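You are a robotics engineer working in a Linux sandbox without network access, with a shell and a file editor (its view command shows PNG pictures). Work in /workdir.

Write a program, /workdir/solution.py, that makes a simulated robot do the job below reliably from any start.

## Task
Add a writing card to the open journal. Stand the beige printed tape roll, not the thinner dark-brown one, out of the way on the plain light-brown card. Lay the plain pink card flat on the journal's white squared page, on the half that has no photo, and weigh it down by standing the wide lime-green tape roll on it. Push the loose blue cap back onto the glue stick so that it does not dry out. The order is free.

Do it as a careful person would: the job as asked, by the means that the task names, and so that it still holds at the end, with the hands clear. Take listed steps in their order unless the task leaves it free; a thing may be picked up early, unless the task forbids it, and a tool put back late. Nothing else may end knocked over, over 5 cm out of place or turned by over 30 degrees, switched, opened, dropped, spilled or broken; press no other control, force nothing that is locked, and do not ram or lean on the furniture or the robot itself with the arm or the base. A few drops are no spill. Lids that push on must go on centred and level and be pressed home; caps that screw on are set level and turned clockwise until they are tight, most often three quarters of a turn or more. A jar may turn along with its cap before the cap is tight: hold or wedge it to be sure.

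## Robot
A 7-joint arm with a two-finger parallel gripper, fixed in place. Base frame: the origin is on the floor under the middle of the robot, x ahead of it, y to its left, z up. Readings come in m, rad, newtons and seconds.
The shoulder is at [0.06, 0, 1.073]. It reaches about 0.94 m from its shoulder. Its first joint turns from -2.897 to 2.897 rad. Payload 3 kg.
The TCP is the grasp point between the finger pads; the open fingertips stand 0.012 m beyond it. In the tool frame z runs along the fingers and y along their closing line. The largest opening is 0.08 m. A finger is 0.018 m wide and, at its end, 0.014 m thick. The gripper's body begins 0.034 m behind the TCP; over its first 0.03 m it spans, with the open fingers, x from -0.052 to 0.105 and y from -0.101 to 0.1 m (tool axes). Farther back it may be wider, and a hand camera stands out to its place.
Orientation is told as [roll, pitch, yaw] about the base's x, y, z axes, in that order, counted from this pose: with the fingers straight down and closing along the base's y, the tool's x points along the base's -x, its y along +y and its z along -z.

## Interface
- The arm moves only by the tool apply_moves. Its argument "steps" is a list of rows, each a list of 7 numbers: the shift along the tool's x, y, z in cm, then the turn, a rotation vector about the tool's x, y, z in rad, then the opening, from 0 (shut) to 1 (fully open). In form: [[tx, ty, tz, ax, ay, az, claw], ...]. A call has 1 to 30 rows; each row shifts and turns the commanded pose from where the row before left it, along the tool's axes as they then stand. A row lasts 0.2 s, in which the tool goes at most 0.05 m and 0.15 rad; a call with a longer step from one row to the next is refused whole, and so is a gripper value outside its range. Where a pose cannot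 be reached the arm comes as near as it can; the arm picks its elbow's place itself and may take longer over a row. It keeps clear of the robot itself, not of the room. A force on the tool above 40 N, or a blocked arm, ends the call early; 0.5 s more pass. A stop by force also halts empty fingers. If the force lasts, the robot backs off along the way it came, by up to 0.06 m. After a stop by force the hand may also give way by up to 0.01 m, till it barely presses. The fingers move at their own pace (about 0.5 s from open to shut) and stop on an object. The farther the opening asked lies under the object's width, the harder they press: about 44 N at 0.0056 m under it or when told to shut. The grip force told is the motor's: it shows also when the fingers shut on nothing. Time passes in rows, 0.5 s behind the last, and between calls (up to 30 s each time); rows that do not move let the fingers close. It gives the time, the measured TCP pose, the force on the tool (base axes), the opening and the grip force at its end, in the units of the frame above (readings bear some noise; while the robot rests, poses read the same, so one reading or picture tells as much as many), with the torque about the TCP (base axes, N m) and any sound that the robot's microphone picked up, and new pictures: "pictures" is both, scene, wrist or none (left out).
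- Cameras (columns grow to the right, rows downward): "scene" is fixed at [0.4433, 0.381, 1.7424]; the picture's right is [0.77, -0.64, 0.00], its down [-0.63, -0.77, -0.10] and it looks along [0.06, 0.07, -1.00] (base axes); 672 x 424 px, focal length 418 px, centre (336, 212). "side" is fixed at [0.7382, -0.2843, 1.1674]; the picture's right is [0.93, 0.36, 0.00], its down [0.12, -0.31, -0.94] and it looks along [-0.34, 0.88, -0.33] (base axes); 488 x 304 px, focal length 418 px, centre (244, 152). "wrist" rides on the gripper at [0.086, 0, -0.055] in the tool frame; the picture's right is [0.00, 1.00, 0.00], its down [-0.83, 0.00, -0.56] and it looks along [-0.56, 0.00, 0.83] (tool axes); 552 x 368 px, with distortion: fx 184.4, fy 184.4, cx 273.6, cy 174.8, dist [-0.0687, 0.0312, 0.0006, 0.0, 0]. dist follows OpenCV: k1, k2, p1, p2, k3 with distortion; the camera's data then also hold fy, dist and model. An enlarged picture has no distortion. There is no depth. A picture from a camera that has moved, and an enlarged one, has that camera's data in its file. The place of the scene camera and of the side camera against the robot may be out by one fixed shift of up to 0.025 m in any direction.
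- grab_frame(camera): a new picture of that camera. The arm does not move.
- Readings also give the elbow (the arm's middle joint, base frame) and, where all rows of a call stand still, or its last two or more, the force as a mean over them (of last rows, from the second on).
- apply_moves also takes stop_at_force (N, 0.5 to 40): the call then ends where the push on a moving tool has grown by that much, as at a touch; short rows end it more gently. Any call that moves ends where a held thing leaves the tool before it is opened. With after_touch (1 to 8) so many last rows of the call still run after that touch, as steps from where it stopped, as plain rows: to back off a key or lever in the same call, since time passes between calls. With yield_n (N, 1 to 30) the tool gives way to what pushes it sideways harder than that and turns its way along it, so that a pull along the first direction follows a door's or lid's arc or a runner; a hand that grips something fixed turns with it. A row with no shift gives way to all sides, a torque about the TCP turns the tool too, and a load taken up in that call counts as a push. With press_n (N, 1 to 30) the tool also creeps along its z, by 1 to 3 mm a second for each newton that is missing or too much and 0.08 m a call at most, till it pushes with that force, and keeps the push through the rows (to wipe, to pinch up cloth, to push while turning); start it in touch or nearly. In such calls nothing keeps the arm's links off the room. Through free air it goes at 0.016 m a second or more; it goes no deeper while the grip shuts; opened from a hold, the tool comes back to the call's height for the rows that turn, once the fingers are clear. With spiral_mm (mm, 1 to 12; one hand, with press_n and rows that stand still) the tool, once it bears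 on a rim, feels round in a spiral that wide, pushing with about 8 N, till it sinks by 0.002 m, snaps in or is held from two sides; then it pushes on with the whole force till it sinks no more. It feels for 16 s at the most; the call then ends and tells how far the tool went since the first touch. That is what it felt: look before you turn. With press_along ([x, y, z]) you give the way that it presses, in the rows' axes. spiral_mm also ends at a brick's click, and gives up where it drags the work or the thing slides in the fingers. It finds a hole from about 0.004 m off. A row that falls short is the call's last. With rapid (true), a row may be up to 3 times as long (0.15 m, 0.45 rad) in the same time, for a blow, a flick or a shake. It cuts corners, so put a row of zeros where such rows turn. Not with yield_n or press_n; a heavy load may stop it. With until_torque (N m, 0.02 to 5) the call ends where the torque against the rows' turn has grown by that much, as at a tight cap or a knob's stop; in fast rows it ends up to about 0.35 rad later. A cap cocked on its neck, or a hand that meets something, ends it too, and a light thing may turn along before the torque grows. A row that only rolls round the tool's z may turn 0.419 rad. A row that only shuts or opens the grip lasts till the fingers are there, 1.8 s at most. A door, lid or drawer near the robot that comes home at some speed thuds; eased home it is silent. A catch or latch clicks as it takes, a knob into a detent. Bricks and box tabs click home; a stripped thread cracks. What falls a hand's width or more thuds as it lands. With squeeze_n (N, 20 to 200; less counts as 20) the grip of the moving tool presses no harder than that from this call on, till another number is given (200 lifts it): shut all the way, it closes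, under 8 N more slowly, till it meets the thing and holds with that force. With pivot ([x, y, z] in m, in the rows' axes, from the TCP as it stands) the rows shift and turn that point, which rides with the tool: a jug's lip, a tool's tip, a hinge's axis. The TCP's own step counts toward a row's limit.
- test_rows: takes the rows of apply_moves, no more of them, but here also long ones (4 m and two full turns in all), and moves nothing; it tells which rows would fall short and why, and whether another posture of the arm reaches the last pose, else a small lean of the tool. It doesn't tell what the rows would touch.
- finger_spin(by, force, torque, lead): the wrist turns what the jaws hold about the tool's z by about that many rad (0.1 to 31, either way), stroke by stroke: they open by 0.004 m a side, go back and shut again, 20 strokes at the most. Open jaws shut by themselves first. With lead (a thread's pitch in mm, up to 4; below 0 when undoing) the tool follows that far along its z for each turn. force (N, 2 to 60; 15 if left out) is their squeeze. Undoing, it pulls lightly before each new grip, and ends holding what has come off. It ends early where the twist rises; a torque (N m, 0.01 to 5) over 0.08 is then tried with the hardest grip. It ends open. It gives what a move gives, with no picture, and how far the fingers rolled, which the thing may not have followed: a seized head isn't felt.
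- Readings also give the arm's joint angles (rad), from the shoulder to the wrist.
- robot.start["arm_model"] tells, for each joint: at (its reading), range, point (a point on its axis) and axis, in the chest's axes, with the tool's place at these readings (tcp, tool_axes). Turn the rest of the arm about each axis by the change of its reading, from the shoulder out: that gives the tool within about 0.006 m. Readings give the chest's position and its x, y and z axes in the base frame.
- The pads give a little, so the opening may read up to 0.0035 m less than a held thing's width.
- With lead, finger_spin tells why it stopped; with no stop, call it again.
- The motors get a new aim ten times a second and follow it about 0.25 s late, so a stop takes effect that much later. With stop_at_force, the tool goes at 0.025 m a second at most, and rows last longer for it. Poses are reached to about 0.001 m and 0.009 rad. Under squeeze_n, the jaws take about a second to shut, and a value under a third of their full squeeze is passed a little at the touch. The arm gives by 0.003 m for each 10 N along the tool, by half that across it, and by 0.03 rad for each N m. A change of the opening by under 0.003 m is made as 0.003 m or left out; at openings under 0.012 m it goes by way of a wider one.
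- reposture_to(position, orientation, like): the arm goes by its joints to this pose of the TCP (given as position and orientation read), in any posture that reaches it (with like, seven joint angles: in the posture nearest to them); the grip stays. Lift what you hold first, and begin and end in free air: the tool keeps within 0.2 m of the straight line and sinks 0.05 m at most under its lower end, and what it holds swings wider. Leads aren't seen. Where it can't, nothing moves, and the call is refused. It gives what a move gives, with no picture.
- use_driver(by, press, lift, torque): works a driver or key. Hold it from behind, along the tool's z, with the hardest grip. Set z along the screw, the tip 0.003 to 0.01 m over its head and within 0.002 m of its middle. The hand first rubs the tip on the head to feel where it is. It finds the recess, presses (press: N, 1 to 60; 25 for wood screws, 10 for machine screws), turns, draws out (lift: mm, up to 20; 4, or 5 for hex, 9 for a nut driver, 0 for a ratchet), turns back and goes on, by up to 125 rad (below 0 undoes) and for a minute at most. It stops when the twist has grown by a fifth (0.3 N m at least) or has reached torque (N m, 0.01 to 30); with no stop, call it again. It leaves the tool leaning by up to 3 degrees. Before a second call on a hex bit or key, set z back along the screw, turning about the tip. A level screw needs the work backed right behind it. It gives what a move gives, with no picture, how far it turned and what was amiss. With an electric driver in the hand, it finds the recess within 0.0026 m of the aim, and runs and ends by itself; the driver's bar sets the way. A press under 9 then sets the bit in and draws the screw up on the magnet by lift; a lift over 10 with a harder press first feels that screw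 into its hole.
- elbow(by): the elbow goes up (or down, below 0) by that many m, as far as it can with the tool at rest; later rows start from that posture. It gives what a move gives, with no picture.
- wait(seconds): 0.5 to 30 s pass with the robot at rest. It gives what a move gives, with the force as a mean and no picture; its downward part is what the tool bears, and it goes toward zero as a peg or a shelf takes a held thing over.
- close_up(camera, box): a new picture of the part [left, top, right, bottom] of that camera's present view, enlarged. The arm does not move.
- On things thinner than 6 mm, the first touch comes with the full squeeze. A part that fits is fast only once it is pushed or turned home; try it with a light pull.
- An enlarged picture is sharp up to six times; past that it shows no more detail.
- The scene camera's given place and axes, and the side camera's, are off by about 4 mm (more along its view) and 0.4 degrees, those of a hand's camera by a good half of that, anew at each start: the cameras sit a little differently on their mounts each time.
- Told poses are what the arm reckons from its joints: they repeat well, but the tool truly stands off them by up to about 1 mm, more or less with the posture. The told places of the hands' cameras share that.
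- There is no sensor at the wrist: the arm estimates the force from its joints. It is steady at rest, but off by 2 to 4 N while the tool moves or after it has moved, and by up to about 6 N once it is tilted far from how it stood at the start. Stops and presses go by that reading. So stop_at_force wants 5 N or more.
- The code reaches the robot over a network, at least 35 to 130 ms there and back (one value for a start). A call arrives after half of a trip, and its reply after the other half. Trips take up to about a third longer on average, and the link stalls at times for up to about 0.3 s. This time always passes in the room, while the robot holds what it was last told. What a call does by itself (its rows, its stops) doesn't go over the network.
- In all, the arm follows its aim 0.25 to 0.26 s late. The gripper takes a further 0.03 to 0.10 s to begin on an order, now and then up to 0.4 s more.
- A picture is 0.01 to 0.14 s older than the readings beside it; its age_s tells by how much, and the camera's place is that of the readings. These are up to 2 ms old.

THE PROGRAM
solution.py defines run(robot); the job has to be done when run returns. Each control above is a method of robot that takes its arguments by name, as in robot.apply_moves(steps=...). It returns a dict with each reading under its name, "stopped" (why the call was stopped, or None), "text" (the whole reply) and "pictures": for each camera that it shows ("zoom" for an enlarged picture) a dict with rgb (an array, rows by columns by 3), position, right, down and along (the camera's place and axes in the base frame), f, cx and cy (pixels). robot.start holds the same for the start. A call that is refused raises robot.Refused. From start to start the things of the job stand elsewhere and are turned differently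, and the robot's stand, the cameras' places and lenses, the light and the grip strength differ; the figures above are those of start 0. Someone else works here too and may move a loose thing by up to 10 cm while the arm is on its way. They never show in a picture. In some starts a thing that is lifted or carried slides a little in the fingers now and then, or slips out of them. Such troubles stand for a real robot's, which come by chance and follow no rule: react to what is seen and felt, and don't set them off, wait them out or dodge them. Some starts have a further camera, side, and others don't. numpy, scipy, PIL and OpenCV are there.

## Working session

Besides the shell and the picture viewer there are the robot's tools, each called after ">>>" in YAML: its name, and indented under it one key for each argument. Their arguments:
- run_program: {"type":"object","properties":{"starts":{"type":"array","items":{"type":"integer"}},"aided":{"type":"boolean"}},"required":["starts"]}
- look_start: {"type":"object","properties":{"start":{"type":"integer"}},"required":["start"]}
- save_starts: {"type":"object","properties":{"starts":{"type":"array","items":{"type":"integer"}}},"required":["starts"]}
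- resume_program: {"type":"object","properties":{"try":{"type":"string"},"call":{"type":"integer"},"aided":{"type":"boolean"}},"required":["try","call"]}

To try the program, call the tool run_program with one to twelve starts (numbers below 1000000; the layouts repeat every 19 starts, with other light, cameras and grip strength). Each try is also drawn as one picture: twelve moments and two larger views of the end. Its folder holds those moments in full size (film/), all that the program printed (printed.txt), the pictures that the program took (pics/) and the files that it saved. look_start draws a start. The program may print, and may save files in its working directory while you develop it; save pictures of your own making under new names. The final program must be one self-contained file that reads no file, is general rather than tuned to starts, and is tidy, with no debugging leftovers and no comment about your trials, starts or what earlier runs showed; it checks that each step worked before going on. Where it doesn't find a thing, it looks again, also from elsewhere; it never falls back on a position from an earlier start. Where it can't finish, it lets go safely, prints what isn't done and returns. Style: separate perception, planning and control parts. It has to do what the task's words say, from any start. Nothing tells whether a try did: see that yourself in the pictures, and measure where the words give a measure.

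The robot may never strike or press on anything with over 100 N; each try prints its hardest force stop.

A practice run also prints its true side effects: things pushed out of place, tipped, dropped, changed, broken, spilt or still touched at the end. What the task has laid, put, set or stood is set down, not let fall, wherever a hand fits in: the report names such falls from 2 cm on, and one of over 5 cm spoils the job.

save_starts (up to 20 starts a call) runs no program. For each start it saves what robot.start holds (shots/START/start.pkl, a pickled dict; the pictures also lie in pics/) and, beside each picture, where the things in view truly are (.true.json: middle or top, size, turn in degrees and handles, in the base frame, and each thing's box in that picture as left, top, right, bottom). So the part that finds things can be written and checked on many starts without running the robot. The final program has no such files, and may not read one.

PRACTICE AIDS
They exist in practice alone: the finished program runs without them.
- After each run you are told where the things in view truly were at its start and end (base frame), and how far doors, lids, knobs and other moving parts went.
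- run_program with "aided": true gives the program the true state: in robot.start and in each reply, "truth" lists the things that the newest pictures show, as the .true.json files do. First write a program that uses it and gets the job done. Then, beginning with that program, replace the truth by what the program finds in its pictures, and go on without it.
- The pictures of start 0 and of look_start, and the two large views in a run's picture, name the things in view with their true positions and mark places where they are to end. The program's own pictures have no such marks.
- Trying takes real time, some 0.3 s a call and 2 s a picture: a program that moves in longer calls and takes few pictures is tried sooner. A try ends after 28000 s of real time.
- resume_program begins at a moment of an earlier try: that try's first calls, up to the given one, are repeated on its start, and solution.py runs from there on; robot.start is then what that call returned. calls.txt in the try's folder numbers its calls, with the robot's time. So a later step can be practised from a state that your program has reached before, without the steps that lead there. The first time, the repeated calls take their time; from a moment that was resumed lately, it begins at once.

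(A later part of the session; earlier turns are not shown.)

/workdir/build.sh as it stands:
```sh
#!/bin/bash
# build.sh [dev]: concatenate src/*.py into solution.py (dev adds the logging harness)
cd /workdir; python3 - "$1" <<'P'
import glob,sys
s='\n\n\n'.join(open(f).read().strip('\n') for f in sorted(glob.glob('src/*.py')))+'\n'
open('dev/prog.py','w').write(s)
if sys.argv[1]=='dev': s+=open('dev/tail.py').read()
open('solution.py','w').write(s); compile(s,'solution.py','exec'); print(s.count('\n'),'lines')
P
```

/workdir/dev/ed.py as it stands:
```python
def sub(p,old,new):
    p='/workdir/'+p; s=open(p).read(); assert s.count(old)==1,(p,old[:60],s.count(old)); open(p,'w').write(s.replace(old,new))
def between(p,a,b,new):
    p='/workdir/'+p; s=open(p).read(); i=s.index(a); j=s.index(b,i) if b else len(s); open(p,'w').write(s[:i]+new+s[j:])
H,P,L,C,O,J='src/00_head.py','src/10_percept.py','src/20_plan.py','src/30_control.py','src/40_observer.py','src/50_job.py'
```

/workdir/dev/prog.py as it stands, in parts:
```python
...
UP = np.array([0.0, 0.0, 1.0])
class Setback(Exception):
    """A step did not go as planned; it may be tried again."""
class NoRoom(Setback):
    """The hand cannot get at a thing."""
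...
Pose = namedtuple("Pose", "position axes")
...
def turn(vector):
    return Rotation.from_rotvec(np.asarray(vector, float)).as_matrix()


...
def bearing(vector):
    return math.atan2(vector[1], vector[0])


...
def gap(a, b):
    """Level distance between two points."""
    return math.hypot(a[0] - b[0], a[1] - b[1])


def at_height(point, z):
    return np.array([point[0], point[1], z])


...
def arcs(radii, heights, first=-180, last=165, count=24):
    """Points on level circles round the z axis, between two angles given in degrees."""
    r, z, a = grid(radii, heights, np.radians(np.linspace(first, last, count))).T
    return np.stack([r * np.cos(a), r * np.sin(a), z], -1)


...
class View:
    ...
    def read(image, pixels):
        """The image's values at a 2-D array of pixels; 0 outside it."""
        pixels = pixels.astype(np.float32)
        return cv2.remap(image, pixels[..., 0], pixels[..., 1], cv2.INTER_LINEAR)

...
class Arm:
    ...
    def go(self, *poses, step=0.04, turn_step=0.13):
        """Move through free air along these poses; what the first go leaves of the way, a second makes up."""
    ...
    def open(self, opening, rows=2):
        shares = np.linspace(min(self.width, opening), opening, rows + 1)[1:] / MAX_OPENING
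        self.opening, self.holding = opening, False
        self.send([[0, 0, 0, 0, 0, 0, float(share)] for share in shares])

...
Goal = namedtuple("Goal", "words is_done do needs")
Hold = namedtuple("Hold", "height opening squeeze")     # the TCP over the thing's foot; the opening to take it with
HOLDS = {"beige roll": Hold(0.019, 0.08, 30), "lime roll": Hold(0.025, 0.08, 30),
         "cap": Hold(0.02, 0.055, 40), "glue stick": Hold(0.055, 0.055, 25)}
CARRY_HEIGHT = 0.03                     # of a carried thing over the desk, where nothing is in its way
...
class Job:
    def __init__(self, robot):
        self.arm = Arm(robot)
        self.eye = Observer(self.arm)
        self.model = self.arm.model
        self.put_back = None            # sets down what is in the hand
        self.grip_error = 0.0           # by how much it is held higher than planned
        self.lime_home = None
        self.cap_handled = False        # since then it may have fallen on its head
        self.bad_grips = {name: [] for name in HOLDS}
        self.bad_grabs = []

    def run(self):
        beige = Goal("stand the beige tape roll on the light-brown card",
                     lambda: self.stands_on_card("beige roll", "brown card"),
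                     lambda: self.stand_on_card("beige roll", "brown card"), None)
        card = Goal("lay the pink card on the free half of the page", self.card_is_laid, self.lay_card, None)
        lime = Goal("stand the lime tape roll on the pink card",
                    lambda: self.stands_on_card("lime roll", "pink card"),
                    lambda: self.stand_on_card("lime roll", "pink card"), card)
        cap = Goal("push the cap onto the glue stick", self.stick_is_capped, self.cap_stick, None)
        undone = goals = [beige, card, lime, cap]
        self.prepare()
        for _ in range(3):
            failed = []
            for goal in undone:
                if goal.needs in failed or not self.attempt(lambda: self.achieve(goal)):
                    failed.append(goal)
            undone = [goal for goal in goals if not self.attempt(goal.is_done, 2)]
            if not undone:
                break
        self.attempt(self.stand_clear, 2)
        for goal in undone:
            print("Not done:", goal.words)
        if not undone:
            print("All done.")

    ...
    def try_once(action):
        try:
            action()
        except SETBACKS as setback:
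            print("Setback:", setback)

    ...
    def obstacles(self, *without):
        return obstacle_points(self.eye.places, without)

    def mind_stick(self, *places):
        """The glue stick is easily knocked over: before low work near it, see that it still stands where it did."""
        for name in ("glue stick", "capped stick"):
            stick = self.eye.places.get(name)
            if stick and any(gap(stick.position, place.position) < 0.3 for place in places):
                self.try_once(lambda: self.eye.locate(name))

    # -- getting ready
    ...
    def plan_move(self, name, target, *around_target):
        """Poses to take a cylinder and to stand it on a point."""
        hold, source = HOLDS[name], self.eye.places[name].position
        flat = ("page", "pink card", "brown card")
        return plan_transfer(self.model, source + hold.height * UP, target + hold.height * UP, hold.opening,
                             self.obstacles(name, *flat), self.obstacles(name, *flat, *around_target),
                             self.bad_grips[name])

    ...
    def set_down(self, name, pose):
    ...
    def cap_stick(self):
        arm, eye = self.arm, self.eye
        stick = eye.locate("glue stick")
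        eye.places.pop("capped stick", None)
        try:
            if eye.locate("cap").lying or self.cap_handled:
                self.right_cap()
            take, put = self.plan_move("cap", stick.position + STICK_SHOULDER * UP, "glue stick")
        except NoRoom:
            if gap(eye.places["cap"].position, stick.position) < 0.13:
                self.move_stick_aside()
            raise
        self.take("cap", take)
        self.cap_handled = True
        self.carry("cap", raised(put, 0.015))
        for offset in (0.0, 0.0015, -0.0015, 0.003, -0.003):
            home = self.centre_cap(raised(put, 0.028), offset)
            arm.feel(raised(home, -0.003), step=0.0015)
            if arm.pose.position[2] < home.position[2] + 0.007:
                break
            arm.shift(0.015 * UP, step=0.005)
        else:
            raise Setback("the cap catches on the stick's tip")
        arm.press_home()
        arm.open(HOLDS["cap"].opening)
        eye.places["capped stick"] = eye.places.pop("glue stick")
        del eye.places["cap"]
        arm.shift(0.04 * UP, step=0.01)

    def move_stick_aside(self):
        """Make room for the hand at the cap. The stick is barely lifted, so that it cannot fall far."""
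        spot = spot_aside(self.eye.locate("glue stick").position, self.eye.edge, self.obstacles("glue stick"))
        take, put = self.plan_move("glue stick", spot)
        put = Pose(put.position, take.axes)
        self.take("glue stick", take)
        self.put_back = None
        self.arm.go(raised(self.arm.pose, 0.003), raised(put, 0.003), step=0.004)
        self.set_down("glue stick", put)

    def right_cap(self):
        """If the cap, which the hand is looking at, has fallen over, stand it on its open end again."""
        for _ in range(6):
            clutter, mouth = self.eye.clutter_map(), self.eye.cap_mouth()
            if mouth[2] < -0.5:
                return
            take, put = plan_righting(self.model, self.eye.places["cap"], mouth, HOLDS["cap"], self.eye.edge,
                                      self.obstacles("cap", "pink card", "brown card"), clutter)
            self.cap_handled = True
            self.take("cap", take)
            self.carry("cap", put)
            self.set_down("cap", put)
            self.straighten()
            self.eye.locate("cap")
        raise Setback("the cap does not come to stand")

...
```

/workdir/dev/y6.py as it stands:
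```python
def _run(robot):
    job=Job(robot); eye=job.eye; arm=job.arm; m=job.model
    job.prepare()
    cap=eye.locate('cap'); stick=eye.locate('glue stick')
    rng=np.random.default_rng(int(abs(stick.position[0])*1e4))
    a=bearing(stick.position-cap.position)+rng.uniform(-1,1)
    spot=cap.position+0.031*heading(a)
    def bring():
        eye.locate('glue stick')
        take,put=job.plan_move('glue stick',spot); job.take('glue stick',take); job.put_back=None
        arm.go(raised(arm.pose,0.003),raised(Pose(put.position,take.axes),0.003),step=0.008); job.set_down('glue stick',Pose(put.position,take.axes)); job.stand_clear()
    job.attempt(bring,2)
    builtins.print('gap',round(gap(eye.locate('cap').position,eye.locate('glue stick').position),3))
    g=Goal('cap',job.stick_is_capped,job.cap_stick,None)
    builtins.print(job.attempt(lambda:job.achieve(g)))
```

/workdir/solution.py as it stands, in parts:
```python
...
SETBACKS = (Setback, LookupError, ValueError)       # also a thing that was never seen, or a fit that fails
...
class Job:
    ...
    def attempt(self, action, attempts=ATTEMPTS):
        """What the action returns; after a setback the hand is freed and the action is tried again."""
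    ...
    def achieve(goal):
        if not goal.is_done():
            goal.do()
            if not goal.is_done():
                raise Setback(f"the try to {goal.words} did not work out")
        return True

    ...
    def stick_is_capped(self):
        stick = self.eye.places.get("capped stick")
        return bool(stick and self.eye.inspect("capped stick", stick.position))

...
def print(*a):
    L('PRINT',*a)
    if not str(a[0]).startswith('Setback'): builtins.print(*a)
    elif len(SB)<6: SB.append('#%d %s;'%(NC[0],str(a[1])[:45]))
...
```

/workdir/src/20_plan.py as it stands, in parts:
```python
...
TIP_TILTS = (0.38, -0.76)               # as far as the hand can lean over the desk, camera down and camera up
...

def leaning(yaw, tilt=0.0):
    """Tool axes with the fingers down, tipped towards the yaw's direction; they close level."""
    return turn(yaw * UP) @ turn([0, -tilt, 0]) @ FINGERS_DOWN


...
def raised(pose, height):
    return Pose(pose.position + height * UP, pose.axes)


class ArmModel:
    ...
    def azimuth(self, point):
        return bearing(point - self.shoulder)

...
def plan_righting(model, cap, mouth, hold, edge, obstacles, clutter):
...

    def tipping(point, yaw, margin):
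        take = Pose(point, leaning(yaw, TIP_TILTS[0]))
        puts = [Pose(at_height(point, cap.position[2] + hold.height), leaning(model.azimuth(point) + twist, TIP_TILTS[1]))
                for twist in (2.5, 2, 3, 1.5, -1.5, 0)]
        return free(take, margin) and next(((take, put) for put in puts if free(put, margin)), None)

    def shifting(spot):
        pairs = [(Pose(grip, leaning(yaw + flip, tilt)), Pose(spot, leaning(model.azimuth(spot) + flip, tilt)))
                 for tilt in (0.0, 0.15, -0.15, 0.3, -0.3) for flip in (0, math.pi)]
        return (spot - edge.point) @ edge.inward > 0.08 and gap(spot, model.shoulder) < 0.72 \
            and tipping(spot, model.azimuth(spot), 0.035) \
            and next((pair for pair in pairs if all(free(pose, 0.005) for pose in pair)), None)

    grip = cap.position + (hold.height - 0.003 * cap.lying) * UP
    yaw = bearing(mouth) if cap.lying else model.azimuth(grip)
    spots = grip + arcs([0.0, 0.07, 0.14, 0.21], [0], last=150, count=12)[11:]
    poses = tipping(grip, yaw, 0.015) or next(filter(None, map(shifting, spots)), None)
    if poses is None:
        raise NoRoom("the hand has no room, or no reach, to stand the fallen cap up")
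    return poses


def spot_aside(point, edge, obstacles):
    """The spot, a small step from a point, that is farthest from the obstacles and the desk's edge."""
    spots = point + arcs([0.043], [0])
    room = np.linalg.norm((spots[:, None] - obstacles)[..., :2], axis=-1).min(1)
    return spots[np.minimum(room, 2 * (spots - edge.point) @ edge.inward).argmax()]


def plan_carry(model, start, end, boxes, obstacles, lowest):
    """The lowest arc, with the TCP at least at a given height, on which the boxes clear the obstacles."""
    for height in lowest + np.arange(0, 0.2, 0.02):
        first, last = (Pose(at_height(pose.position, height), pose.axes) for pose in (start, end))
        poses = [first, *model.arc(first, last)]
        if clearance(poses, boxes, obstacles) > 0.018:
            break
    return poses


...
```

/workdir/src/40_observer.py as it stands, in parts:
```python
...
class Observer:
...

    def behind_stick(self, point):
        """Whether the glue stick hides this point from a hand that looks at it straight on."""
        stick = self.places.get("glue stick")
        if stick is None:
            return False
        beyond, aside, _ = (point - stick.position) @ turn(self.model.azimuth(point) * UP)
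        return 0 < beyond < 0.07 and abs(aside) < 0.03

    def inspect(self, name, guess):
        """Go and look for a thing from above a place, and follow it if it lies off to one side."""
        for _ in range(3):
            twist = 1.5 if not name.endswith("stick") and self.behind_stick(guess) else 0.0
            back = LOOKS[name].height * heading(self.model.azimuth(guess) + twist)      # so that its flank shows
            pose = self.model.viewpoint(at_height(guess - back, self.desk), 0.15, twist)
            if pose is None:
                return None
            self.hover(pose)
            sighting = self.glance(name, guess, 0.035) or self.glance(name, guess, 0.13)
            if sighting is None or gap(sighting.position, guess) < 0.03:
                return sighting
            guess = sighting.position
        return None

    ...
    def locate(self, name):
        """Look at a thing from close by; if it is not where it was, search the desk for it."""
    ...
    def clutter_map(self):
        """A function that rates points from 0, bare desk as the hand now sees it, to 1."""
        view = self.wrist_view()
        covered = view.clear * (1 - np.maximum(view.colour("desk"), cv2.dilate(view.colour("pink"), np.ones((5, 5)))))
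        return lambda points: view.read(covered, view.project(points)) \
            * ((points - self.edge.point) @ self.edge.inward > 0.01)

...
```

```bash
cd /workdir && sed -n '/^cap_stick/,$p' runs/036_start216/log.txt | grep -v "apply" | cut -c1-130 | head -120
```

```text
cap_stick
locate glue stick
  #53 SEE glue stick [ 0.4275 -0.6311  0.7498] 121.1 score 0.94  err [-0.5 -0.1]
locate cap
  #55 SEE cap [ 0.4385 -0.6599  0.7498] -155.9 score 0.60  err [-1.5  0.1]
plan_move cap glue stick
locate glue stick
  #57 SEE glue stick [ 0.4275 -0.6308  0.7498] 120.5 score 0.96  err [-0.5  0.2]
plan_move glue stick
  -> [array([ 0.73, -1.04,  0.8 ,  0.  ,  0.  , -0.  ]), array([ 0.7, -1. ,  0.8,  0. ,  0. , -0. ])]
take glue stick
  #59 SEE glue stick [ 0.4277 -0.6308  0.7498] 120.5 score 0.96  err [-0.3  0.2]
  #61 SEE glue stick [ 0.428  -0.6307  0.7498] 120.5 score 0.96  err [0.  0.3]
   TRUE glue stic [0.441, -0.592, 0.791] -161.0 0
set_down glue stick
PRINT Setback: the hand has no room, or no reach, to take it and set it down
recover
cap_stick
locate glue stick
  #73 SEE glue stick [ 0.4405 -0.5924  0.7498] 121.9 score 0.63  err [-0.5 -0.4]
locate cap
  #75 SEE cap [ 0.4387 -0.6597  0.7498] 120.5 score 0.80  err [-1.3  0.3]
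plan_move cap glue stick
locate glue stick
  #77 SEE glue stick [ 0.4406 -0.5922  0.7498] 122.7 score 0.65  err [-0.4 -0.2]
plan_move glue stick
  -> [array([ 0.7, -1. ,  0.8,  0. ,  0. , -0. ]), array([ 0.71, -0.94,  0.8 ,  0.  ,  0.  , -0.  ])]
take glue stick
  #79 SEE glue stick [ 0.4399 -0.5919  0.7498] 122.7 score 0.65  err [-1.1  0.1]
  #81 SEE glue stick [ 0.4407 -0.5917  0.7498] 122.7 score 0.65  err [-0.3  0.3]
   TRUE glue stic [0.479, -0.571, 0.795] -160.0 0
set_down glue stick
   TRUE glue stic [0.479, -0.572, 0.791] -160.0 0
PRINT Setback: the hand has no room, or no reach, to take it and set it down
recover
cap_stick
locate glue stick
  #92 SEE glue stick [ 0.4781 -0.5718  0.7498] 125.6 score 0.91  err [-0.9  0.2]
locate cap
  #94 SEE cap [ 0.4387 -0.66    0.7498] 120.0 score 0.80  err [-1.3  0. ]
plan_move cap glue stick
  -> [array([ 0.76, -1.05,  0.77,  2.  ,  0.  , -0.  ]), array([ 0.71, -0.94,  0.83,  0.  ,  0.  , -0.  ])]
take cap
  #97 SEE cap [ 0.4383 -0.66    0.7498] -60.0 score 0.80  err [-1.7 -0. ]
  #99 SEE cap [ 0.438  -0.6603  0.7498] -60.0 score 0.80  err [-2.  -0.3]
carry cap
   TRUE glue cap [0.422, -0.627, 0.78] -169.0 145
PRINT Setback: it slipped out of the fingers
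recover
   TRUE glue cap [0.418, -0.608, 0.764] -173.0 180
cap_stick
locate glue stick
  #106 SEE glue stick [ 0.478  -0.5718  0.7498] 126.7 score 0.91  err [-1.   0.2]
locate cap
  #108 SEE cap None r 0.035 0.13
  #109 SEE cap [ 0.418  -0.6083  0.7498] 125.0 score 0.54  err [-0.  -0.3]
  #111 SEE cap [ 0.4175 -0.6084  0.7498] 119.0 score 0.64  err [-0.5 -0.4]
  #113 SEE cap [ 0.4174 -0.6084  0.7498] 119.0 score 0.64  err [-0.6 -0.4]
locate glue stick
  #115 SEE glue stick [ 0.4782 -0.5716  0.7498] 126.4 score 0.90  err [-0.8  0.4]
plan_move glue stick
  -> [array([ 0.71, -0.94,  0.8 ,  0.75,  0.  , -0.  ]), array([ 0.69, -0.88,  0.8 ,  0.  ,  0.  , -0.  ])]
take glue stick
  #117 SEE glue stick [ 0.4782 -0.5714  0.7498] 126.4 score 0.90  err [-0.8  0.6]
  #119 SEE glue stick [ 0.4787 -0.5711  0.7498] 126.4 score 0.90  err [-0.3  0.9]
   TRUE glue stic [0.5, -0.533, 0.791] -157.0 0
set_down glue stick
PRINT Setback: the hand has no room, or no reach, to stand the fallen cap up
recover
cap_stick
locate glue stick
  #131 SEE glue stick [ 0.4987 -0.5343  0.7498] 128.4 score 0.91  err [-0.3 -0.3]
locate cap
  #133 SEE cap [ 0.417  -0.6086  0.7498] 121.4 score 0.60  err [-1.  -0.6]
  #135 SEE cap [ 0.4173 -0.6086  0.7498] 121.4 score 0.60  err [-0.7 -0.6]
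locate glue stick
  #137 SEE glue stick [ 0.4988 -0.5344  0.7498] 129.4 score 0.92  err [-0.2 -0.4]
plan_move glue stick
  -> [array([ 0.69, -0.88,  0.8 ,  0.  ,  0.  , -0.  ]), array([ 0.65, -0.86,  0.8 ,  0.  ,  0.  , -0.  ])]
take glue stick
  #139 SEE glue stick [ 0.4984 -0.5338  0.7498] 129.4 score 0.92  err [-0.6  0.2]
  #141 SEE glue stick [ 0.4991 -0.534   0.7498] 129.4 score 0.92  err [0.1 0. ]
   TRUE glue stic [0.488, -0.492, 0.794] -157.0 1
set_down glue stick
PRINT Setback: the hand has no room, or no reach, to stand the fallen cap up
recover
real 232.845312833786 cpu 15.165635736
```

```bash
cd /workdir && PYTHONPATH=dev python3 - <<'E'
from ed import *
s=open(L).read()
a=s.index('def spot_aside('); b=s.index('def plan_carry(')
s=s[:a]+'''def spot_aside(model, stick, cap, edge, obstacles, clutter):
    """A spot for the stick, as far as may be from the cap, to which it can go straight over the bare desk."""
    spots = stick.position + arcs([0.045, 0.12], [0])
    paths = np.linspace(stick.position, spots, 7, axis=1)[:, 2:]
    room = np.linalg.norm((paths[:, :, None] - obstacles)[..., :2], axis=-1).min((1, 2))
    free = (room > 0.02) & ((spots - edge.point) @ edge.inward > 0.04) \\
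        & [0.35 < gap(spot, model.shoulder) < 0.8 for spot in spots]
    if not free.any():
        raise Setback("there is no free spot for the glue stick")
    return spots[(np.linalg.norm(spots - cap.position, axis=1) * free * (1.1 - clutter(paths).mean(1))).argmax()]


'''+s[b:]
a=s.index('    def tipping(point, yaw, margin):'); b=s.index('def spot_aside(')
s=s[:a]+'''    def tipping(point, yaw, margin):
        take = Pose(point, leaning(yaw, TIP_TILTS[0]))
        puts = [Pose(at_height(point, standing), leaning(model.azimuth(point) + twist, TIP_TILTS[1]))
                for twist in (2.5, 2, 3, 1.5, -1.5, 0)]
        return free(take, margin) and first((take, put) for put in puts if free(put, margin))

    def shifting(spot):
        pairs = [(Pose(grip, leaning(yaw + flip, tilt)), Pose(spot, leaning(model.azimuth(spot) + flip, tilt)))
                 for tilt in (0.0, 0.15, -0.15, 0.3, -0.3) for yaw in yaws for flip in (0, math.pi)]
        return (spot - edge.point) @ edge.inward > 0.08 and gap(spot, model.shoulder) < 0.72 \\
            and tipping(spot, model.azimuth(spot), 0.035) \\
            and first(pair for pair in pairs if all(free(pose, 0.005) for pose in pair))

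    grip, standing = cap.position + (hold.height - 0.003 * cap.lying) * UP, cap.position[2] + hold.height
    yaws = [bearing(mouth)] if cap.lying else model.azimuth(grip) + np.array([0, 0.75, -0.75, 1.5])
    spots = grip + arcs([0.0, 0.07, 0.14, 0.21], [0], last=150, count=12)[11:]
    poses = first(tipping(grip, yaw, 0.015) for yaw in yaws) or first(map(shifting, spots))
    if poses is None:
        raise NoRoom("the hand has no room, or no reach, to stand the fallen cap up")
    return poses


'''+s[b:]
open(L,'w').write(s)
sub(L,'''def leaning(yaw''','''def first(options):
    """The first of these options that is something, or None."""
    return next(filter(None, options), None)


def leaning(yaw''')
sub(J,'''"glue stick": Hold(0.055, 0.055, 25)}''','''"glue stick": Hold(0.055, 0.055, 25),
         "capped stick": Hold(0.066, 0.055, 25)}''')
sub(J,'''        self.lime_home = None
''','''        self.lime_home = None           # where it stood before it was lifted
        self.stick_home = None          # where it stood before it had to make room
''')
sub(J,'''        undone = goals = [beige, card, lime, cap]
''','''        stick = Goal("put the glue stick back in its place", self.stick_is_home,
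                     lambda: self.shift_stick(self.stick_home), None)
        undone = goals = [beige, card, lime, cap, stick]
''')
sub(J,'''            if gap(eye.places["cap"].position, stick.position) < 0.13:''','''            if gap(eye.places["cap"].position, stick.position) < 0.15:''')
s=open(J).read()
a=s.index('    def move_stick_aside(self):'); b=s.index('    def right_cap(self):')
s=s[:a]+'''    def move_stick_aside(self):
        """Make room for the hand at the cap."""
        stick = self.eye.locate("glue stick")
        if self.stick_home is None:
            self.stick_home = stick.position
        self.shift_stick(spot_aside(self.model, stick, self.eye.places["cap"], self.eye.edge,
                                    self.obstacles("glue stick"), self.eye.clutter_map()))

    def shift_stick(self, spot):
        """Move the stick straight to a spot; it is barely lifted, so that it cannot fall far."""
        name = self.stick_name()
        take, put = self.plan_move(name, spot)
        put = Pose(put.position, take.axes)
        self.take(name, take)
        self.put_back = None
        self.arm.go(raised(self.arm.pose, 0.003), raised(put, 0.003), step=0.006)
        self.set_down(name, put)

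    def stick_is_home(self):
        return self.stick_home is None or gap(self.eye.locate(self.stick_name()).position, self.stick_home) < 0.02

'''+s[b:]
open(J,'w').write(s)
sub(J,'''        for name in ("glue stick", "capped stick"):
            stick = self.eye.places.get(name)
            if stick and any(gap(stick.position, place.position) < 0.3 for place in places):
                self.try_once(lambda: self.eye.locate(name))
''','''        stick = self.eye.places.get(self.stick_name())
        if stick and any(gap(stick.position, place.position) < 0.3 for place in places):
            self.try_once(lambda: self.eye.locate(self.stick_name()))

    def stick_name(self):
        return "capped stick" if "capped stick" in self.eye.places else "glue stick"
''')
E
grep -n "first\b" src/*.py | grep -v '"""' | cut -c1-150
```

```text
src/00_head.py:91:def arcs(radii, heights, first=-180, last=165, count=24):
src/00_head.py:93:    r, z, a = grid(radii, heights, np.radians(np.linspace(first, last, count))).T
src/10_percept.py:182:    for first in range(0, len(positions), 5000):
src/10_percept.py:183:        batch = slice(first, first + 5000)
src/20_plan.py:20:def first(options):
src/20_plan.py:101:        first, last = self.to_polar(start), self.to_polar(end)
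src/20_plan.py:102:        change = last - first
src/20_plan.py:103:        distance = np.linalg.norm(change[:3] * [1, max(first[0], last[0]), 1])
src/20_plan.py:106:        return [self.from_polar(first + change * (i + 1) / count) for i in range(count)]
src/20_plan.py:189:    To tip it, the hand has to lean far. Where it cannot, the cap is first laid at a roomier
src/20_plan.py:203:        return free(take, margin) and first((take, put) for put in puts if free(put, margin))
src/20_plan.py:210:            and first(pair for pair in pairs if all(free(pose, 0.005) for pose in pair))
src/20_plan.py:215:    poses = first(tipping(grip, yaw, 0.015) for yaw in yaws) or first(map(shifting, spots))
src/20_plan.py:236:        first, last = (Pose(at_height(pose.position, height), pose.axes) for pose in (start, end))
src/20_plan.py:237:        poses = [first, *model.arc(first, last)]
src/20_plan.py:298:            first, second = gap(card.position, corner), gap(corner, goal.position)
src/20_plan.py:299:            for share in (first / (first + second), 0.0, 1.0):
src/20_plan.py:376:    At the first, its far edge is on the ground; there the fingers open wide. Along the others, the
src/30_control.py:44:        for first in range(0, len(rows), 30):
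src/30_control.py:45:            stopped = self.call("apply_moves", steps=rows[first:first + 30], **options)["stopped"]
src/30_control.py:73:        first, last = (raised(pose, max(0, height - pose.position[2])) for pose in (start, goal))
src/30_control.py:74:        if first.position[2] > start.position[2] + 0.005:
src/30_control.py:75:            self.go(first)
src/30_control.py:76:        self.go(*self.model.arc(first, last))
src/50_job.py:262:        first, last = stroke_poses(stroke)
src/50_job.py:264:        self.eye.hover(raised(first, 0.035))
src/50_job.py:267:            self.touch(first, 0.006)
src/50_job.py:269:            done = np.clip(gap(self.arm.pose.position, first.position) / gap(last.position, first.position), 0, 1)
```

```bash
cd /workdir && sed -i 's/^def first(options)/def first_of(options)/; s/and first((take/and first_of((take/; s/and first(pair/and first_of(pair/; s/poses = first(tipping(grip, yaw, 0.015) for yaw in yaws) or first(map/poses = first_of(tipping(grip, yaw, 0.015) for yaw in yaws) or first_of(map/' src/20_plan.py && cat >> dev/y6.py <<'E'
    g=Goal('home',job.stick_is_home,lambda:job.shift_stick(job.stick_home),None)
    builtins.print(job.attempt(lambda:job.achieve(g)),job.stick_home,job.stick_is_capped())
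E
./build.sh dev; (cat solution.py dev/y6.py) > s.tmp && mv s.tmp solution.py
```

```text
1815 lines
```

>>> run_program:
  starts: [216,229,230,231]
  aided: true

```text
start 216: the program ran to its end; ended at 173 s after 121 calls; force stops 0; side effects: glue stick was pushed out of place; picture: runs/037_start216/film.png
truly, at the start (base frame, m): vintage label tape roll middle [0.667, -0.455, 0.767], turned -166.0 degrees; kraft journalling card middle [0.362, -0.337, 0.75], turned -72.0 degrees; pink journalling card middle [0.342, -0.545, 0.75], turned -39.0 degrees; squared page lower half top [0.649, -0.471, 0.754], turned -88.0 degrees; wide lime tape roll middle [0.681, -0.209, 0.766], turned 67.0 degrees; glue stick middle [0.243, -0.613, 0.79], turned -158.0 degrees
truly, at the end (base frame, m): vintage label tape roll middle [0.667, -0.455, 0.767], turned -166.0 degrees; kraft journalling card middle [0.362, -0.337, 0.75], turned -72.0 degrees; pink journalling card middle [0.342, -0.545, 0.75], turned -39.0 degrees; squared page lower half top [0.649, -0.471, 0.754], turned -88.0 degrees; wide lime tape roll middle [0.681, -0.209, 0.766], turned 67.0 degrees; glue stick middle [0.416, -0.682, 0.79], turned -157.0 degrees; glue cap middle [0.416, -0.682, 0.829], turned -100.0 degrees; bead page marker middle [0.593, -0.538, 0.755], turned to 0.4 degrees (shut -100.0, open 100.0); small kraft tape roll middle [0.61, -0.723, 0.756], turned -168.0 degrees; bead page marker middle [0.592, -0.521, 0.755], turned to 0.4 degrees (shut -100.0, open 100.0); double-sided tape roll middle [0.538, -0.838, 0.754], turned 177.0 degrees; playground photo middle [0.611, -0.808, 0.751], its own corners [[0.549, -0.781, 0.751], [0.563, -0.856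, 0.751], [0.673, -0.835, 0.751], [0.659, -0.76, 0.751]], 100% lying open; black tape roll middle [0.669, -0.717, 0.756], turned 145.0 degrees; botanical book page middle [0.608, -0.828, 0.75], its own corners [[0.52, -0.79, 0.75], [0.555, -0.908, 0.75], [0.697, -0.866, 0.75], [0.662, -0.748, 0.75]], 100% lying open; navy tape roll middle [0.665, -0.794, 0.757], turned -74.0 degrees; tea-stained page middle [0.708, -0.57, 0.756], turned to -0.0 degrees (shut 0.0, open 180.0)
truly, parts that move: bead page marker turns from -100 (shut) to 100 (open) degrees: 0.4 at the start, 0.4 to 0.4 on the way, 0.4 at the end; checked page turns from 0 (shut) to 180 (open) degrees: -0 at the start, -0 to -0 on the way, -0 at the end; tea-stained page turns from 0 (shut) to 180 (open) degrees: -0 at the start, -0 to -0 on the way, -0 at the end; blue page turns from 0 (shut) to 180 (open) degrees: -0 at the start, -0 to -0 on the way, -0 at the end; squared page turns from 0 (shut) to 180 (open) degrees: 180 at the start, 180 to 180 on the way, 180 at the end; journal front cover turns from 0 (shut) to 180 (open) degrees: 180 at the start, 180 to 180 on the way, 180 at the end; bead page marker turns from -100 (shut) to 100 (open) degrees: 0.4 at the start, 0.4 to 0.4 on the way, 0.4 at the end; bead page marker turns from -100 (shut) to 100 (open) degrees: 0.4 at the start, 0.4 to 0.4 on the way, 0.4 at the end
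gap 0.031
True
True [ 0.416  -0.6815  0.7503] True
card [-309.4  -62.9] 49 lime [350.6 323.4] beige [ 300.5 -128.5] | #70 the hand has no room, or no reach, to take it;

start 229: the program ran to its end; ended at 178 s after 133 calls; force stops 0; side effects: glue stick was pushed out of place; picture: runs/037_start229/film.png
truly, at the start (base frame, m): vintage label tape roll middle [0.451, 0.713, 0.767], turned -31.0 degrees; kraft journalling card middle [0.327, 0.509, 0.75], turned -103.0 degrees; pink journalling card middle [0.363, 0.333, 0.75], turned -77.0 degrees; squared page lower half top [0.471, 0.699, 0.754], turned 2.0 degrees; wide lime tape roll middle [0.209, 0.731, 0.766], turned 157.0 degrees; glue stick middle [0.757, 0.387, 0.79], turned 154.0 degrees; glue cap middle [0.66, 0.49, 0.764], turned 0.0 degrees
truly, at the end (base frame, m): vintage label tape roll middle [0.451, 0.713, 0.767], turned -31.0 degrees; kraft journalling card middle [0.327, 0.509, 0.75], turned -103.0 degrees; pink journalling card middle [0.363, 0.333, 0.75], turned -77.0 degrees; squared page lower half top [0.471, 0.699, 0.754], turned 2.0 degrees; wide lime tape roll middle [0.209, 0.731, 0.766], turned 157.0 degrees; glue stick middle [0.686, 0.475, 0.79], turned 153.0 degrees; glue cap middle [0.686, 0.475, 0.829], turned -12.0 degrees; small kraft tape roll middle [0.723, 0.66, 0.756], turned -78.0 degrees; bead page marker middle [0.537, 0.643, 0.755], turned to 0.4 degrees (shut -100.0, open 100.0); bead page marker middle [0.521, 0.642, 0.755], turned to 0.4 degrees (shut -100.0, open 100.0); double-sided tape roll middle [0.838, 0.588, 0.754], turned -93.0 degrees; playground photo middle [0.808, 0.661, 0.751], its own corners [[0.78, 0.599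, 0.751], [0.856, 0.613, 0.751], [0.835, 0.723, 0.751], [0.76, 0.709, 0.751]], 100% lying open; botanical book page middle [0.828, 0.658, 0.75], its own corners [[0.79, 0.57, 0.75], [0.908, 0.605, 0.75], [0.866, 0.747, 0.75], [0.748, 0.712, 0.75]], 100% lying open; black tape roll middle [0.717, 0.719, 0.756], turned -125.0 degrees; navy tape roll middle [0.794, 0.715, 0.757], turned 16.0 degrees; tea-stained page middle [0.57, 0.758, 0.756], turned to -0.0 degrees (shut 0.0, open 180.0)
truly, parts that move: bead page marker turns from -100 (shut) to 100 (open) degrees: 0.4 at the start, 0.4 to 0.4 on the way, 0.4 at the end; bead page marker turns from -100 (shut) to 100 (open) degrees: 0.4 at the start, 0.4 to 0.4 on the way, 0.4 at the end; squared page turns from 0 (shut) to 180 (open) degrees: 180 at the start, 180 to 180 on the way, 180 at the end; journal front cover turns from 0 (shut) to 180 (open) degrees: 180 at the start, 180 to 180 on the way, 180 at the end; checked page turns from 0 (shut) to 180 (open) degrees: -0 at the start, -0 to -0 on the way, -0 at the end; tea-stained page turns from 0 (shut) to 180 (open) degrees: -0 at the start, -0 to -0 on the way, -0 at the end; blue page turns from 0 (shut) to 180 (open) degrees: -0 at the start, -0 to -0 on the way, -0 at the end; wallet flap turns from 179 (shut) to 0 (open) degrees: -0 at the start, -0 to -0 on the way, -0 at the end
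gap 0.031
True
True [0.6871 0.4746 0.7502] True
card [-362.7  120. ] -79 lime [402.7 141. ] beige [ 200.3 -130.1] | #82 the hand has no room, or no reach, to take it;

start 230: the program ran to its end; ended at 243 s after 184 calls; force stops 0; side effects: glue stick was pushed out of place; picture: runs/037_start230/film.png
truly, at the start (base frame, m): vintage label tape roll middle [0.649, -0.458, 0.767], turned 104.0 degrees; kraft journalling card middle [0.313, -0.299, 0.75], turned 146.0 degrees; pink journalling card middle [0.264, -0.472, 0.75], turned 48.0 degrees; squared page lower half top [0.649, -0.471, 0.754], turned -88.0 degrees; wide lime tape roll middle [0.681, -0.209, 0.766], turned 67.0 degrees; glue stick middle [0.209, -0.78, 0.79], turned 90.0 degrees; black journal pen middle [0.497, -0.106, 0.755], turned -88.0 degrees; pen cap middle [0.499, -0.16, 0.756], turned -88.0 degrees; meadow sticker photo middle [0.566, -0.077, 0.751], turned -90.0 degrees; beach sticker photo middle [0.566, 0.007, 0.751], turned -90.0 degrees; floral washi strip middle [0.642, -0.08, 0.751], turned -89.0 degrees; sticker liner board middle [0.63, -0.035, 0.751], turned -90.0 degrees; vintage washi strip middle [0.642, 0.01, 0.751], turned -88.0 degrees; star washi strip middle [0.678, -0.08, 0.751], turned -91.0 degrees; navy washi strip middle [0.678, 0.01, 0.751], turned -90.0 degrees; word sticker middle [0.724, -0.09, 0.751], turned -90.0 degrees
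truly, at the end (base frame, m): vintage label tape roll middle [0.649, -0.458, 0.767], turned 104.0 degrees; kraft journalling card middle [0.313, -0.299, 0.75], turned 146.0 degrees; pink journalling card middle [0.264, -0.472, 0.75], turned 47.0 degrees; squared page lower half top [0.649, -0.471, 0.754], turned -88.0 degrees; wide lime tape roll middle [0.681, -0.209, 0.766], turned 67.0 degrees; glue stick middle [0.409, -0.663, 0.79], turned 91.0 degrees; glue cap middle [0.409, -0.663, 0.829], turned -99.0 degrees; bead page marker middle [0.593, -0.537, 0.755], turned to 0.4 degrees (shut -100.0, open 100.0); bead page marker middle [0.592, -0.521, 0.755], turned to 0.4 degrees (shut -100.0, open 100.0); small kraft tape roll middle [0.61, -0.723, 0.756], turned -168.0 degrees; double-sided tape roll middle [0.538, -0.838, 0.754], turned 177.0 degrees; playground photo middle [0.611, -0.808, 0.751], its own corners [[0.549, -0.78, 0.751], [0.563, -0.856, 0.751], [0.673, -0.835, 0.751], [0.659, -0.76, 0.751]], 100% lying open; black tape roll middle [0.669, -0.717, 0.756], turned 145.0 degrees; botanical book page middle [0.608, -0.828, 0.75], its own corners [[0.52, -0.79, 0.75], [0.555, -0.908, 0.75], [0.697, -0.866, 0.75], [0.662, -0.748, 0.75]], 100% lying open; navy tape roll middle [0.665, -0.794, 0.757], turned -74.0 degrees; tea-stained page middle [0.708, -0.57, 0.756], turned to -0.0 degrees (shut 0.0, open 180.0)
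truly, parts that move: bead page marker turns from -100 (shut) to 100 (open) degrees: 0.4 at the start, 0.4 to 0.4 on the way, 0.4 at the end; bead page marker turns from -100 (shut) to 100 (open) degrees: 0.4 at the start, 0.4 to 0.4 on the way, 0.4 at the end; squared page turns from 0 (shut) to 180 (open) degrees: 180 at the start, 180 to 180 on the way, 180 at the end; journal front cover turns from 0 (shut) to 180 (open) degrees: 180 at the start, 180 to 180 on the way, 180 at the end; checked page turns from 0 (shut) to 180 (open) degrees: -0 at the start, -0 to -0 on the way, -0 at the end; tea-stained page turns from 0 (shut) to 180 (open) degrees: -0 at the start, -0 to -0 on the way, -0 at the end; blue page turns from 0 (shut) to 180 (open) degrees: -0 at the start, -0 to -0 on the way, -0 at the end; wallet flap turns from 179 (shut) to 0 (open) degrees: -0 at the start, -0 to -0 on the way, -0 at the end
gap 0.031
True
True [ 0.4083 -0.6658  0.7507] True
card [-385.    13.3] -45 lime [426.3 247.2] beige [ 330.2 -171.3] | #135 the hand has no room, or no reach, to take it;

start 231: the program ran to its end; ended at 177 s after 130 calls; force stops 0; side effects: glue stick was pushed out of place; picture: runs/037_start231/film.png
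truly, at the start (base frame, m): vintage label tape roll middle [0.631, 0.505, 0.767], turned -54.0 degrees; kraft journalling card middle [0.302, 0.394, 0.75], turned 59.0 degrees; pink journalling card middle [0.405, 0.268, 0.75], turned 140.0 degrees; squared page lower half top [0.651, 0.48, 0.754], turned -43.0 degrees; wide lime tape roll middle [0.488, 0.687, 0.766], turned 112.0 degrees; glue stick middle [0.774, -0.098, 0.79], turned 30.0 degrees; pen cap middle [0.324, 0.594, 0.756], turned -43.0 degrees; black journal pen middle [0.285, 0.63, 0.755], turned -43.0 degrees
truly, at the end (base frame, m): vintage label tape roll middle [0.631, 0.505, 0.767], turned -54.0 degrees; kraft journalling card middle [0.302, 0.394, 0.75], turned 59.0 degrees; pink journalling card middle [0.405, 0.268, 0.75], turned 140.0 degrees; squared page lower half top [0.651, 0.48, 0.754], turned -43.0 degrees; wide lime tape roll middle [0.488, 0.687, 0.766], turned 112.0 degrees; glue stick middle [0.658, 0.174, 0.79], turned 27.0 degrees; glue cap middle [0.658, 0.174, 0.829], turned -45.0 degrees; small kraft tape roll middle [0.802, 0.274, 0.756], turned -123.0 degrees; double-sided tape roll middle [0.832, 0.141, 0.754], turned -138.0 degrees; bead page marker middle [0.658, 0.393, 0.755], turned to 0.4 degrees (shut -100.0, open 100.0); bead page marker middle [0.645, 0.404, 0.755], turned to 0.4 degrees (shut -100.0, open 100.0); playground photo middle [0.862, 0.215, 0.751], its own corners [[0.799, 0.19, 0.751], [0.862, 0.147, 0.751], [0.925, 0.239, 0.751], [0.862, 0.282, 0.751]], 100% lying open; botanical book page middle [0.874, 0.198, 0.75], its own corners [[0.785, 0.162, 0.75], [0.893, 0.104, 0.75], [0.963, 0.234, 0.75], [0.856, 0.293, 0.75]], 100% lying open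; black tape roll middle [0.839, 0.319, 0.756], turned -170.0 degrees; navy tape roll middle [0.89, 0.262, 0.757], turned -29.0 degrees; narrow pink tape roll middle [0.864, 0.375, 0.767], turned 143.0 degrees
truly, parts that move: squared page turns from 0 (shut) to 180 (open) degrees: 180 at the start, 180 to 180 on the way, 180 at the end; journal front cover turns from 0 (shut) to 180 (open) degrees: 180 at the start, 180 to 180 on the way, 180 at the end; checked page turns from 0 (shut) to 180 (open) degrees: -0 at the start, -0 to -0 on the way, -0 at the end; tea-stained page turns from 0 (shut) to 180 (open) degrees: -0 at the start, -0 to -0 on the way, -0 at the end; blue page turns from 0 (shut) to 180 (open) degrees: -0 at the start, -0 to -0 on the way, -0 at the end; wallet flap turns from 179 (shut) to 0 (open) degrees: -0 at the start, -0 to -0 on the way, -0 at the end; bead page marker turns from -100 (shut) to 100 (open) degrees: 0.4 at the start, 0.4 to 0.4 on the way, 0.4 at the end; bead page marker turns from -100 (shut) to 100 (open) degrees: 0.4 at the start, 0.4 to 0.4 on the way, 0.4 at the end
gap 0.031
True
True [0.6575 0.1736 0.7505] True
card [-322.5   34.8] 3 lime [363.  226.1] beige [ 305.7 -164.3] | #80 the hand has no room, or no reach, to take it;
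```

```bash
cd /workdir && grep -n "SEE\|^locate\|PRINT" runs/037_start230/log.txt | cut -c1-110 | awk 'NR>8' | head -70
```

```text
18:  #13 SEE page [ 0.6484 -0.4725  0.7499] 2.1 score 0.52  err [-0.6 -1.5]
19:locate beige roll
21:  #15 SEE beige roll [ 0.6487 -0.4596  0.7539] 138.5 score 0.51  err [-0.3 -1.6]
22:locate lime roll
24:  #17 SEE lime roll [ 0.6802 -0.2107  0.7499] 155.6 score 0.85  err [-0.8 -1.7]
25:locate cap
27:  #19 SEE cap [ 0.4389 -0.6612  0.7499] 121.2 score 0.75  err [-1.1 -1.2]
28:locate glue stick
30:  #21 SEE glue stick [ 0.208  -0.7817  0.7499] 103.4 score 0.55  err [-1.  -1.7]
31:locate pink card
33:  #23 SEE pink card [ 0.2631 -0.4731  0.7499] 137.5 score 1.00  err [-0.9 -1.1]
43:locate cap
45:  #32 SEE cap [ 0.4388 -0.6617  0.7507] 120.8 score 0.75  err [-1.2 -1.7]
46:locate glue stick
48:  #34 SEE glue stick [ 0.2081 -0.7817  0.7507] 101.2 score 0.49  err [-0.9 -1.7]
49:locate glue stick
52:  #37 SEE glue stick [ 0.2081 -0.7816  0.7507] 101.5 score 0.48  err [-0.9 -1.6]
57:  #39 SEE glue stick [ 0.2074 -0.7825  0.7507] 101.5 score 0.48  err [-1.6 -2.5]
59:  #41 SEE glue stick [ 0.2079 -0.7828  0.7507] 101.5 score 0.48  err [-1.1 -2.8]
71:locate cap
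73:  #51 SEE cap None r 0.035 0.31
74:  #52 SEE cap None r 0.13 0.32
81:  #68 SEE cap None r 0.035 0.16
82:  #69 SEE cap None r 0.13 0.15
89:  #83 SEE cap [ 0.4384 -0.6617  0.7507] 115.4 score 0.72  err [-1.6 -1.7]
90:locate glue stick
92:  #85 SEE glue stick [ 0.4076 -0.6662  0.7507] 118.1 score 0.61  err [-1.4 -2.2]
94:locate glue stick
97:  #88 SEE glue stick [ 0.4078 -0.666   0.7507] 118.2 score 0.62  err [-1.2 -2. ]
98:locate cap
100:  #90 SEE cap None r 0.035 0.3
101:  #91 SEE cap None r 0.13 0.29
107:  #106 SEE cap None r 0.035 0.17
108:  #107 SEE cap None r 0.13 0.15
115:  #121 SEE cap [ 0.4389 -0.6611  0.7507] 116.4 score 0.72  err [-1.1 -1.1]
117:locate glue stick
119:  #123 SEE glue stick [ 0.4083 -0.6658  0.7507] 118.3 score 0.60  err [-0.7 -1.8]
124:  #126 SEE glue stick [ 0.407  -0.6668  0.7507] 118.3 score 0.60  err [-2.  -2.8]
126:  #128 SEE glue stick [ 0.4079 -0.6672  0.7507] 118.3 score 0.60  err [-1.1 -3.2]
137:PRINT Setback: the hand has no room, or no reach, to take it and set it down
142:locate glue stick
144:  #139 SEE glue stick [ 0.2906 -0.697   0.7507] 107.5 score 0.90  err [-1.4 -2. ]
145:locate cap
147:  #141 SEE cap [ 0.4398 -0.6615  0.7507] 120.9 score 0.76  err [-0.2 -1.5]
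153:  #144 SEE cap [ 0.4385 -0.6618  0.7507] 120.9 score 0.76  err [-1.5 -1.8]
155:  #146 SEE cap [ 0.4387 -0.6622  0.7507] 120.9 score 0.76  err [-1.3 -2.2]
167:  #153 SEE glue stick [ 0.2911 -0.6968  0.7507] 107.5 score 0.90  err [-0.9 -1.8]
170:  #156 SEE glue stick [ 0.291  -0.6969  0.7507] 107.5 score 0.90  err [-1.  -1.9]
185:  #166 SEE capped stick [ 0.2918 -0.6961  0.7507] 108.9 score 0.98  err [-1.2 -1.1]
186:locate capped stick
188:  #168 SEE capped stick [ 0.292  -0.6968  0.7507] 108.2 score 0.98  err [-1.  -1.8]
193:  #170 SEE capped stick [ 0.2915 -0.6964  0.7507] 108.2 score 0.98  err [-1.5 -1.4]
195:  #172 SEE capped stick [ 0.2913 -0.6971  0.7507] 108.2 score 0.98  err [-1.7 -2.1]
208:locate capped stick
211:  #182 SEE capped stick [ 0.4082 -0.6647  0.7507] 117.8 score 0.98  err [-0.8 -1.7]
213:  #184 SEE capped stick [ 0.4084 -0.6654  0.7507] 117.3 score 0.97  err [-0.6 -2.4]
```

```bash
cd /workdir && PYTHONPATH=dev python3 - <<'E'
from ed import *
sub(O,'''            twist = 1.5 if not name.endswith("stick") and self.behind_stick(guess) else 0.0
''','''            twist = 0.0 if name.endswith("stick") else min((0.0, 1.5, -1.5), key=lambda t: self.behind_stick(guess, t))
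''')
sub(O,'''    def behind_stick(self, point):
        """Whether the glue stick hides this point from a hand that looks at it straight on."""''','''    def behind_stick(self, point, twist):
        """Whether the glue stick hides a point from the hand above it, twisted like this."""''')
sub(O,'''turn(self.model.azimuth(point) * UP)
        return 0 < beyond < 0.07 and abs(aside) < 0.03''','''turn((self.model.azimuth(point) + twist) * UP)
        return bool(0 < beyond < 0.07 and abs(aside) < 0.03)''')
E
./build.sh dev
```

```text
1815 lines
```

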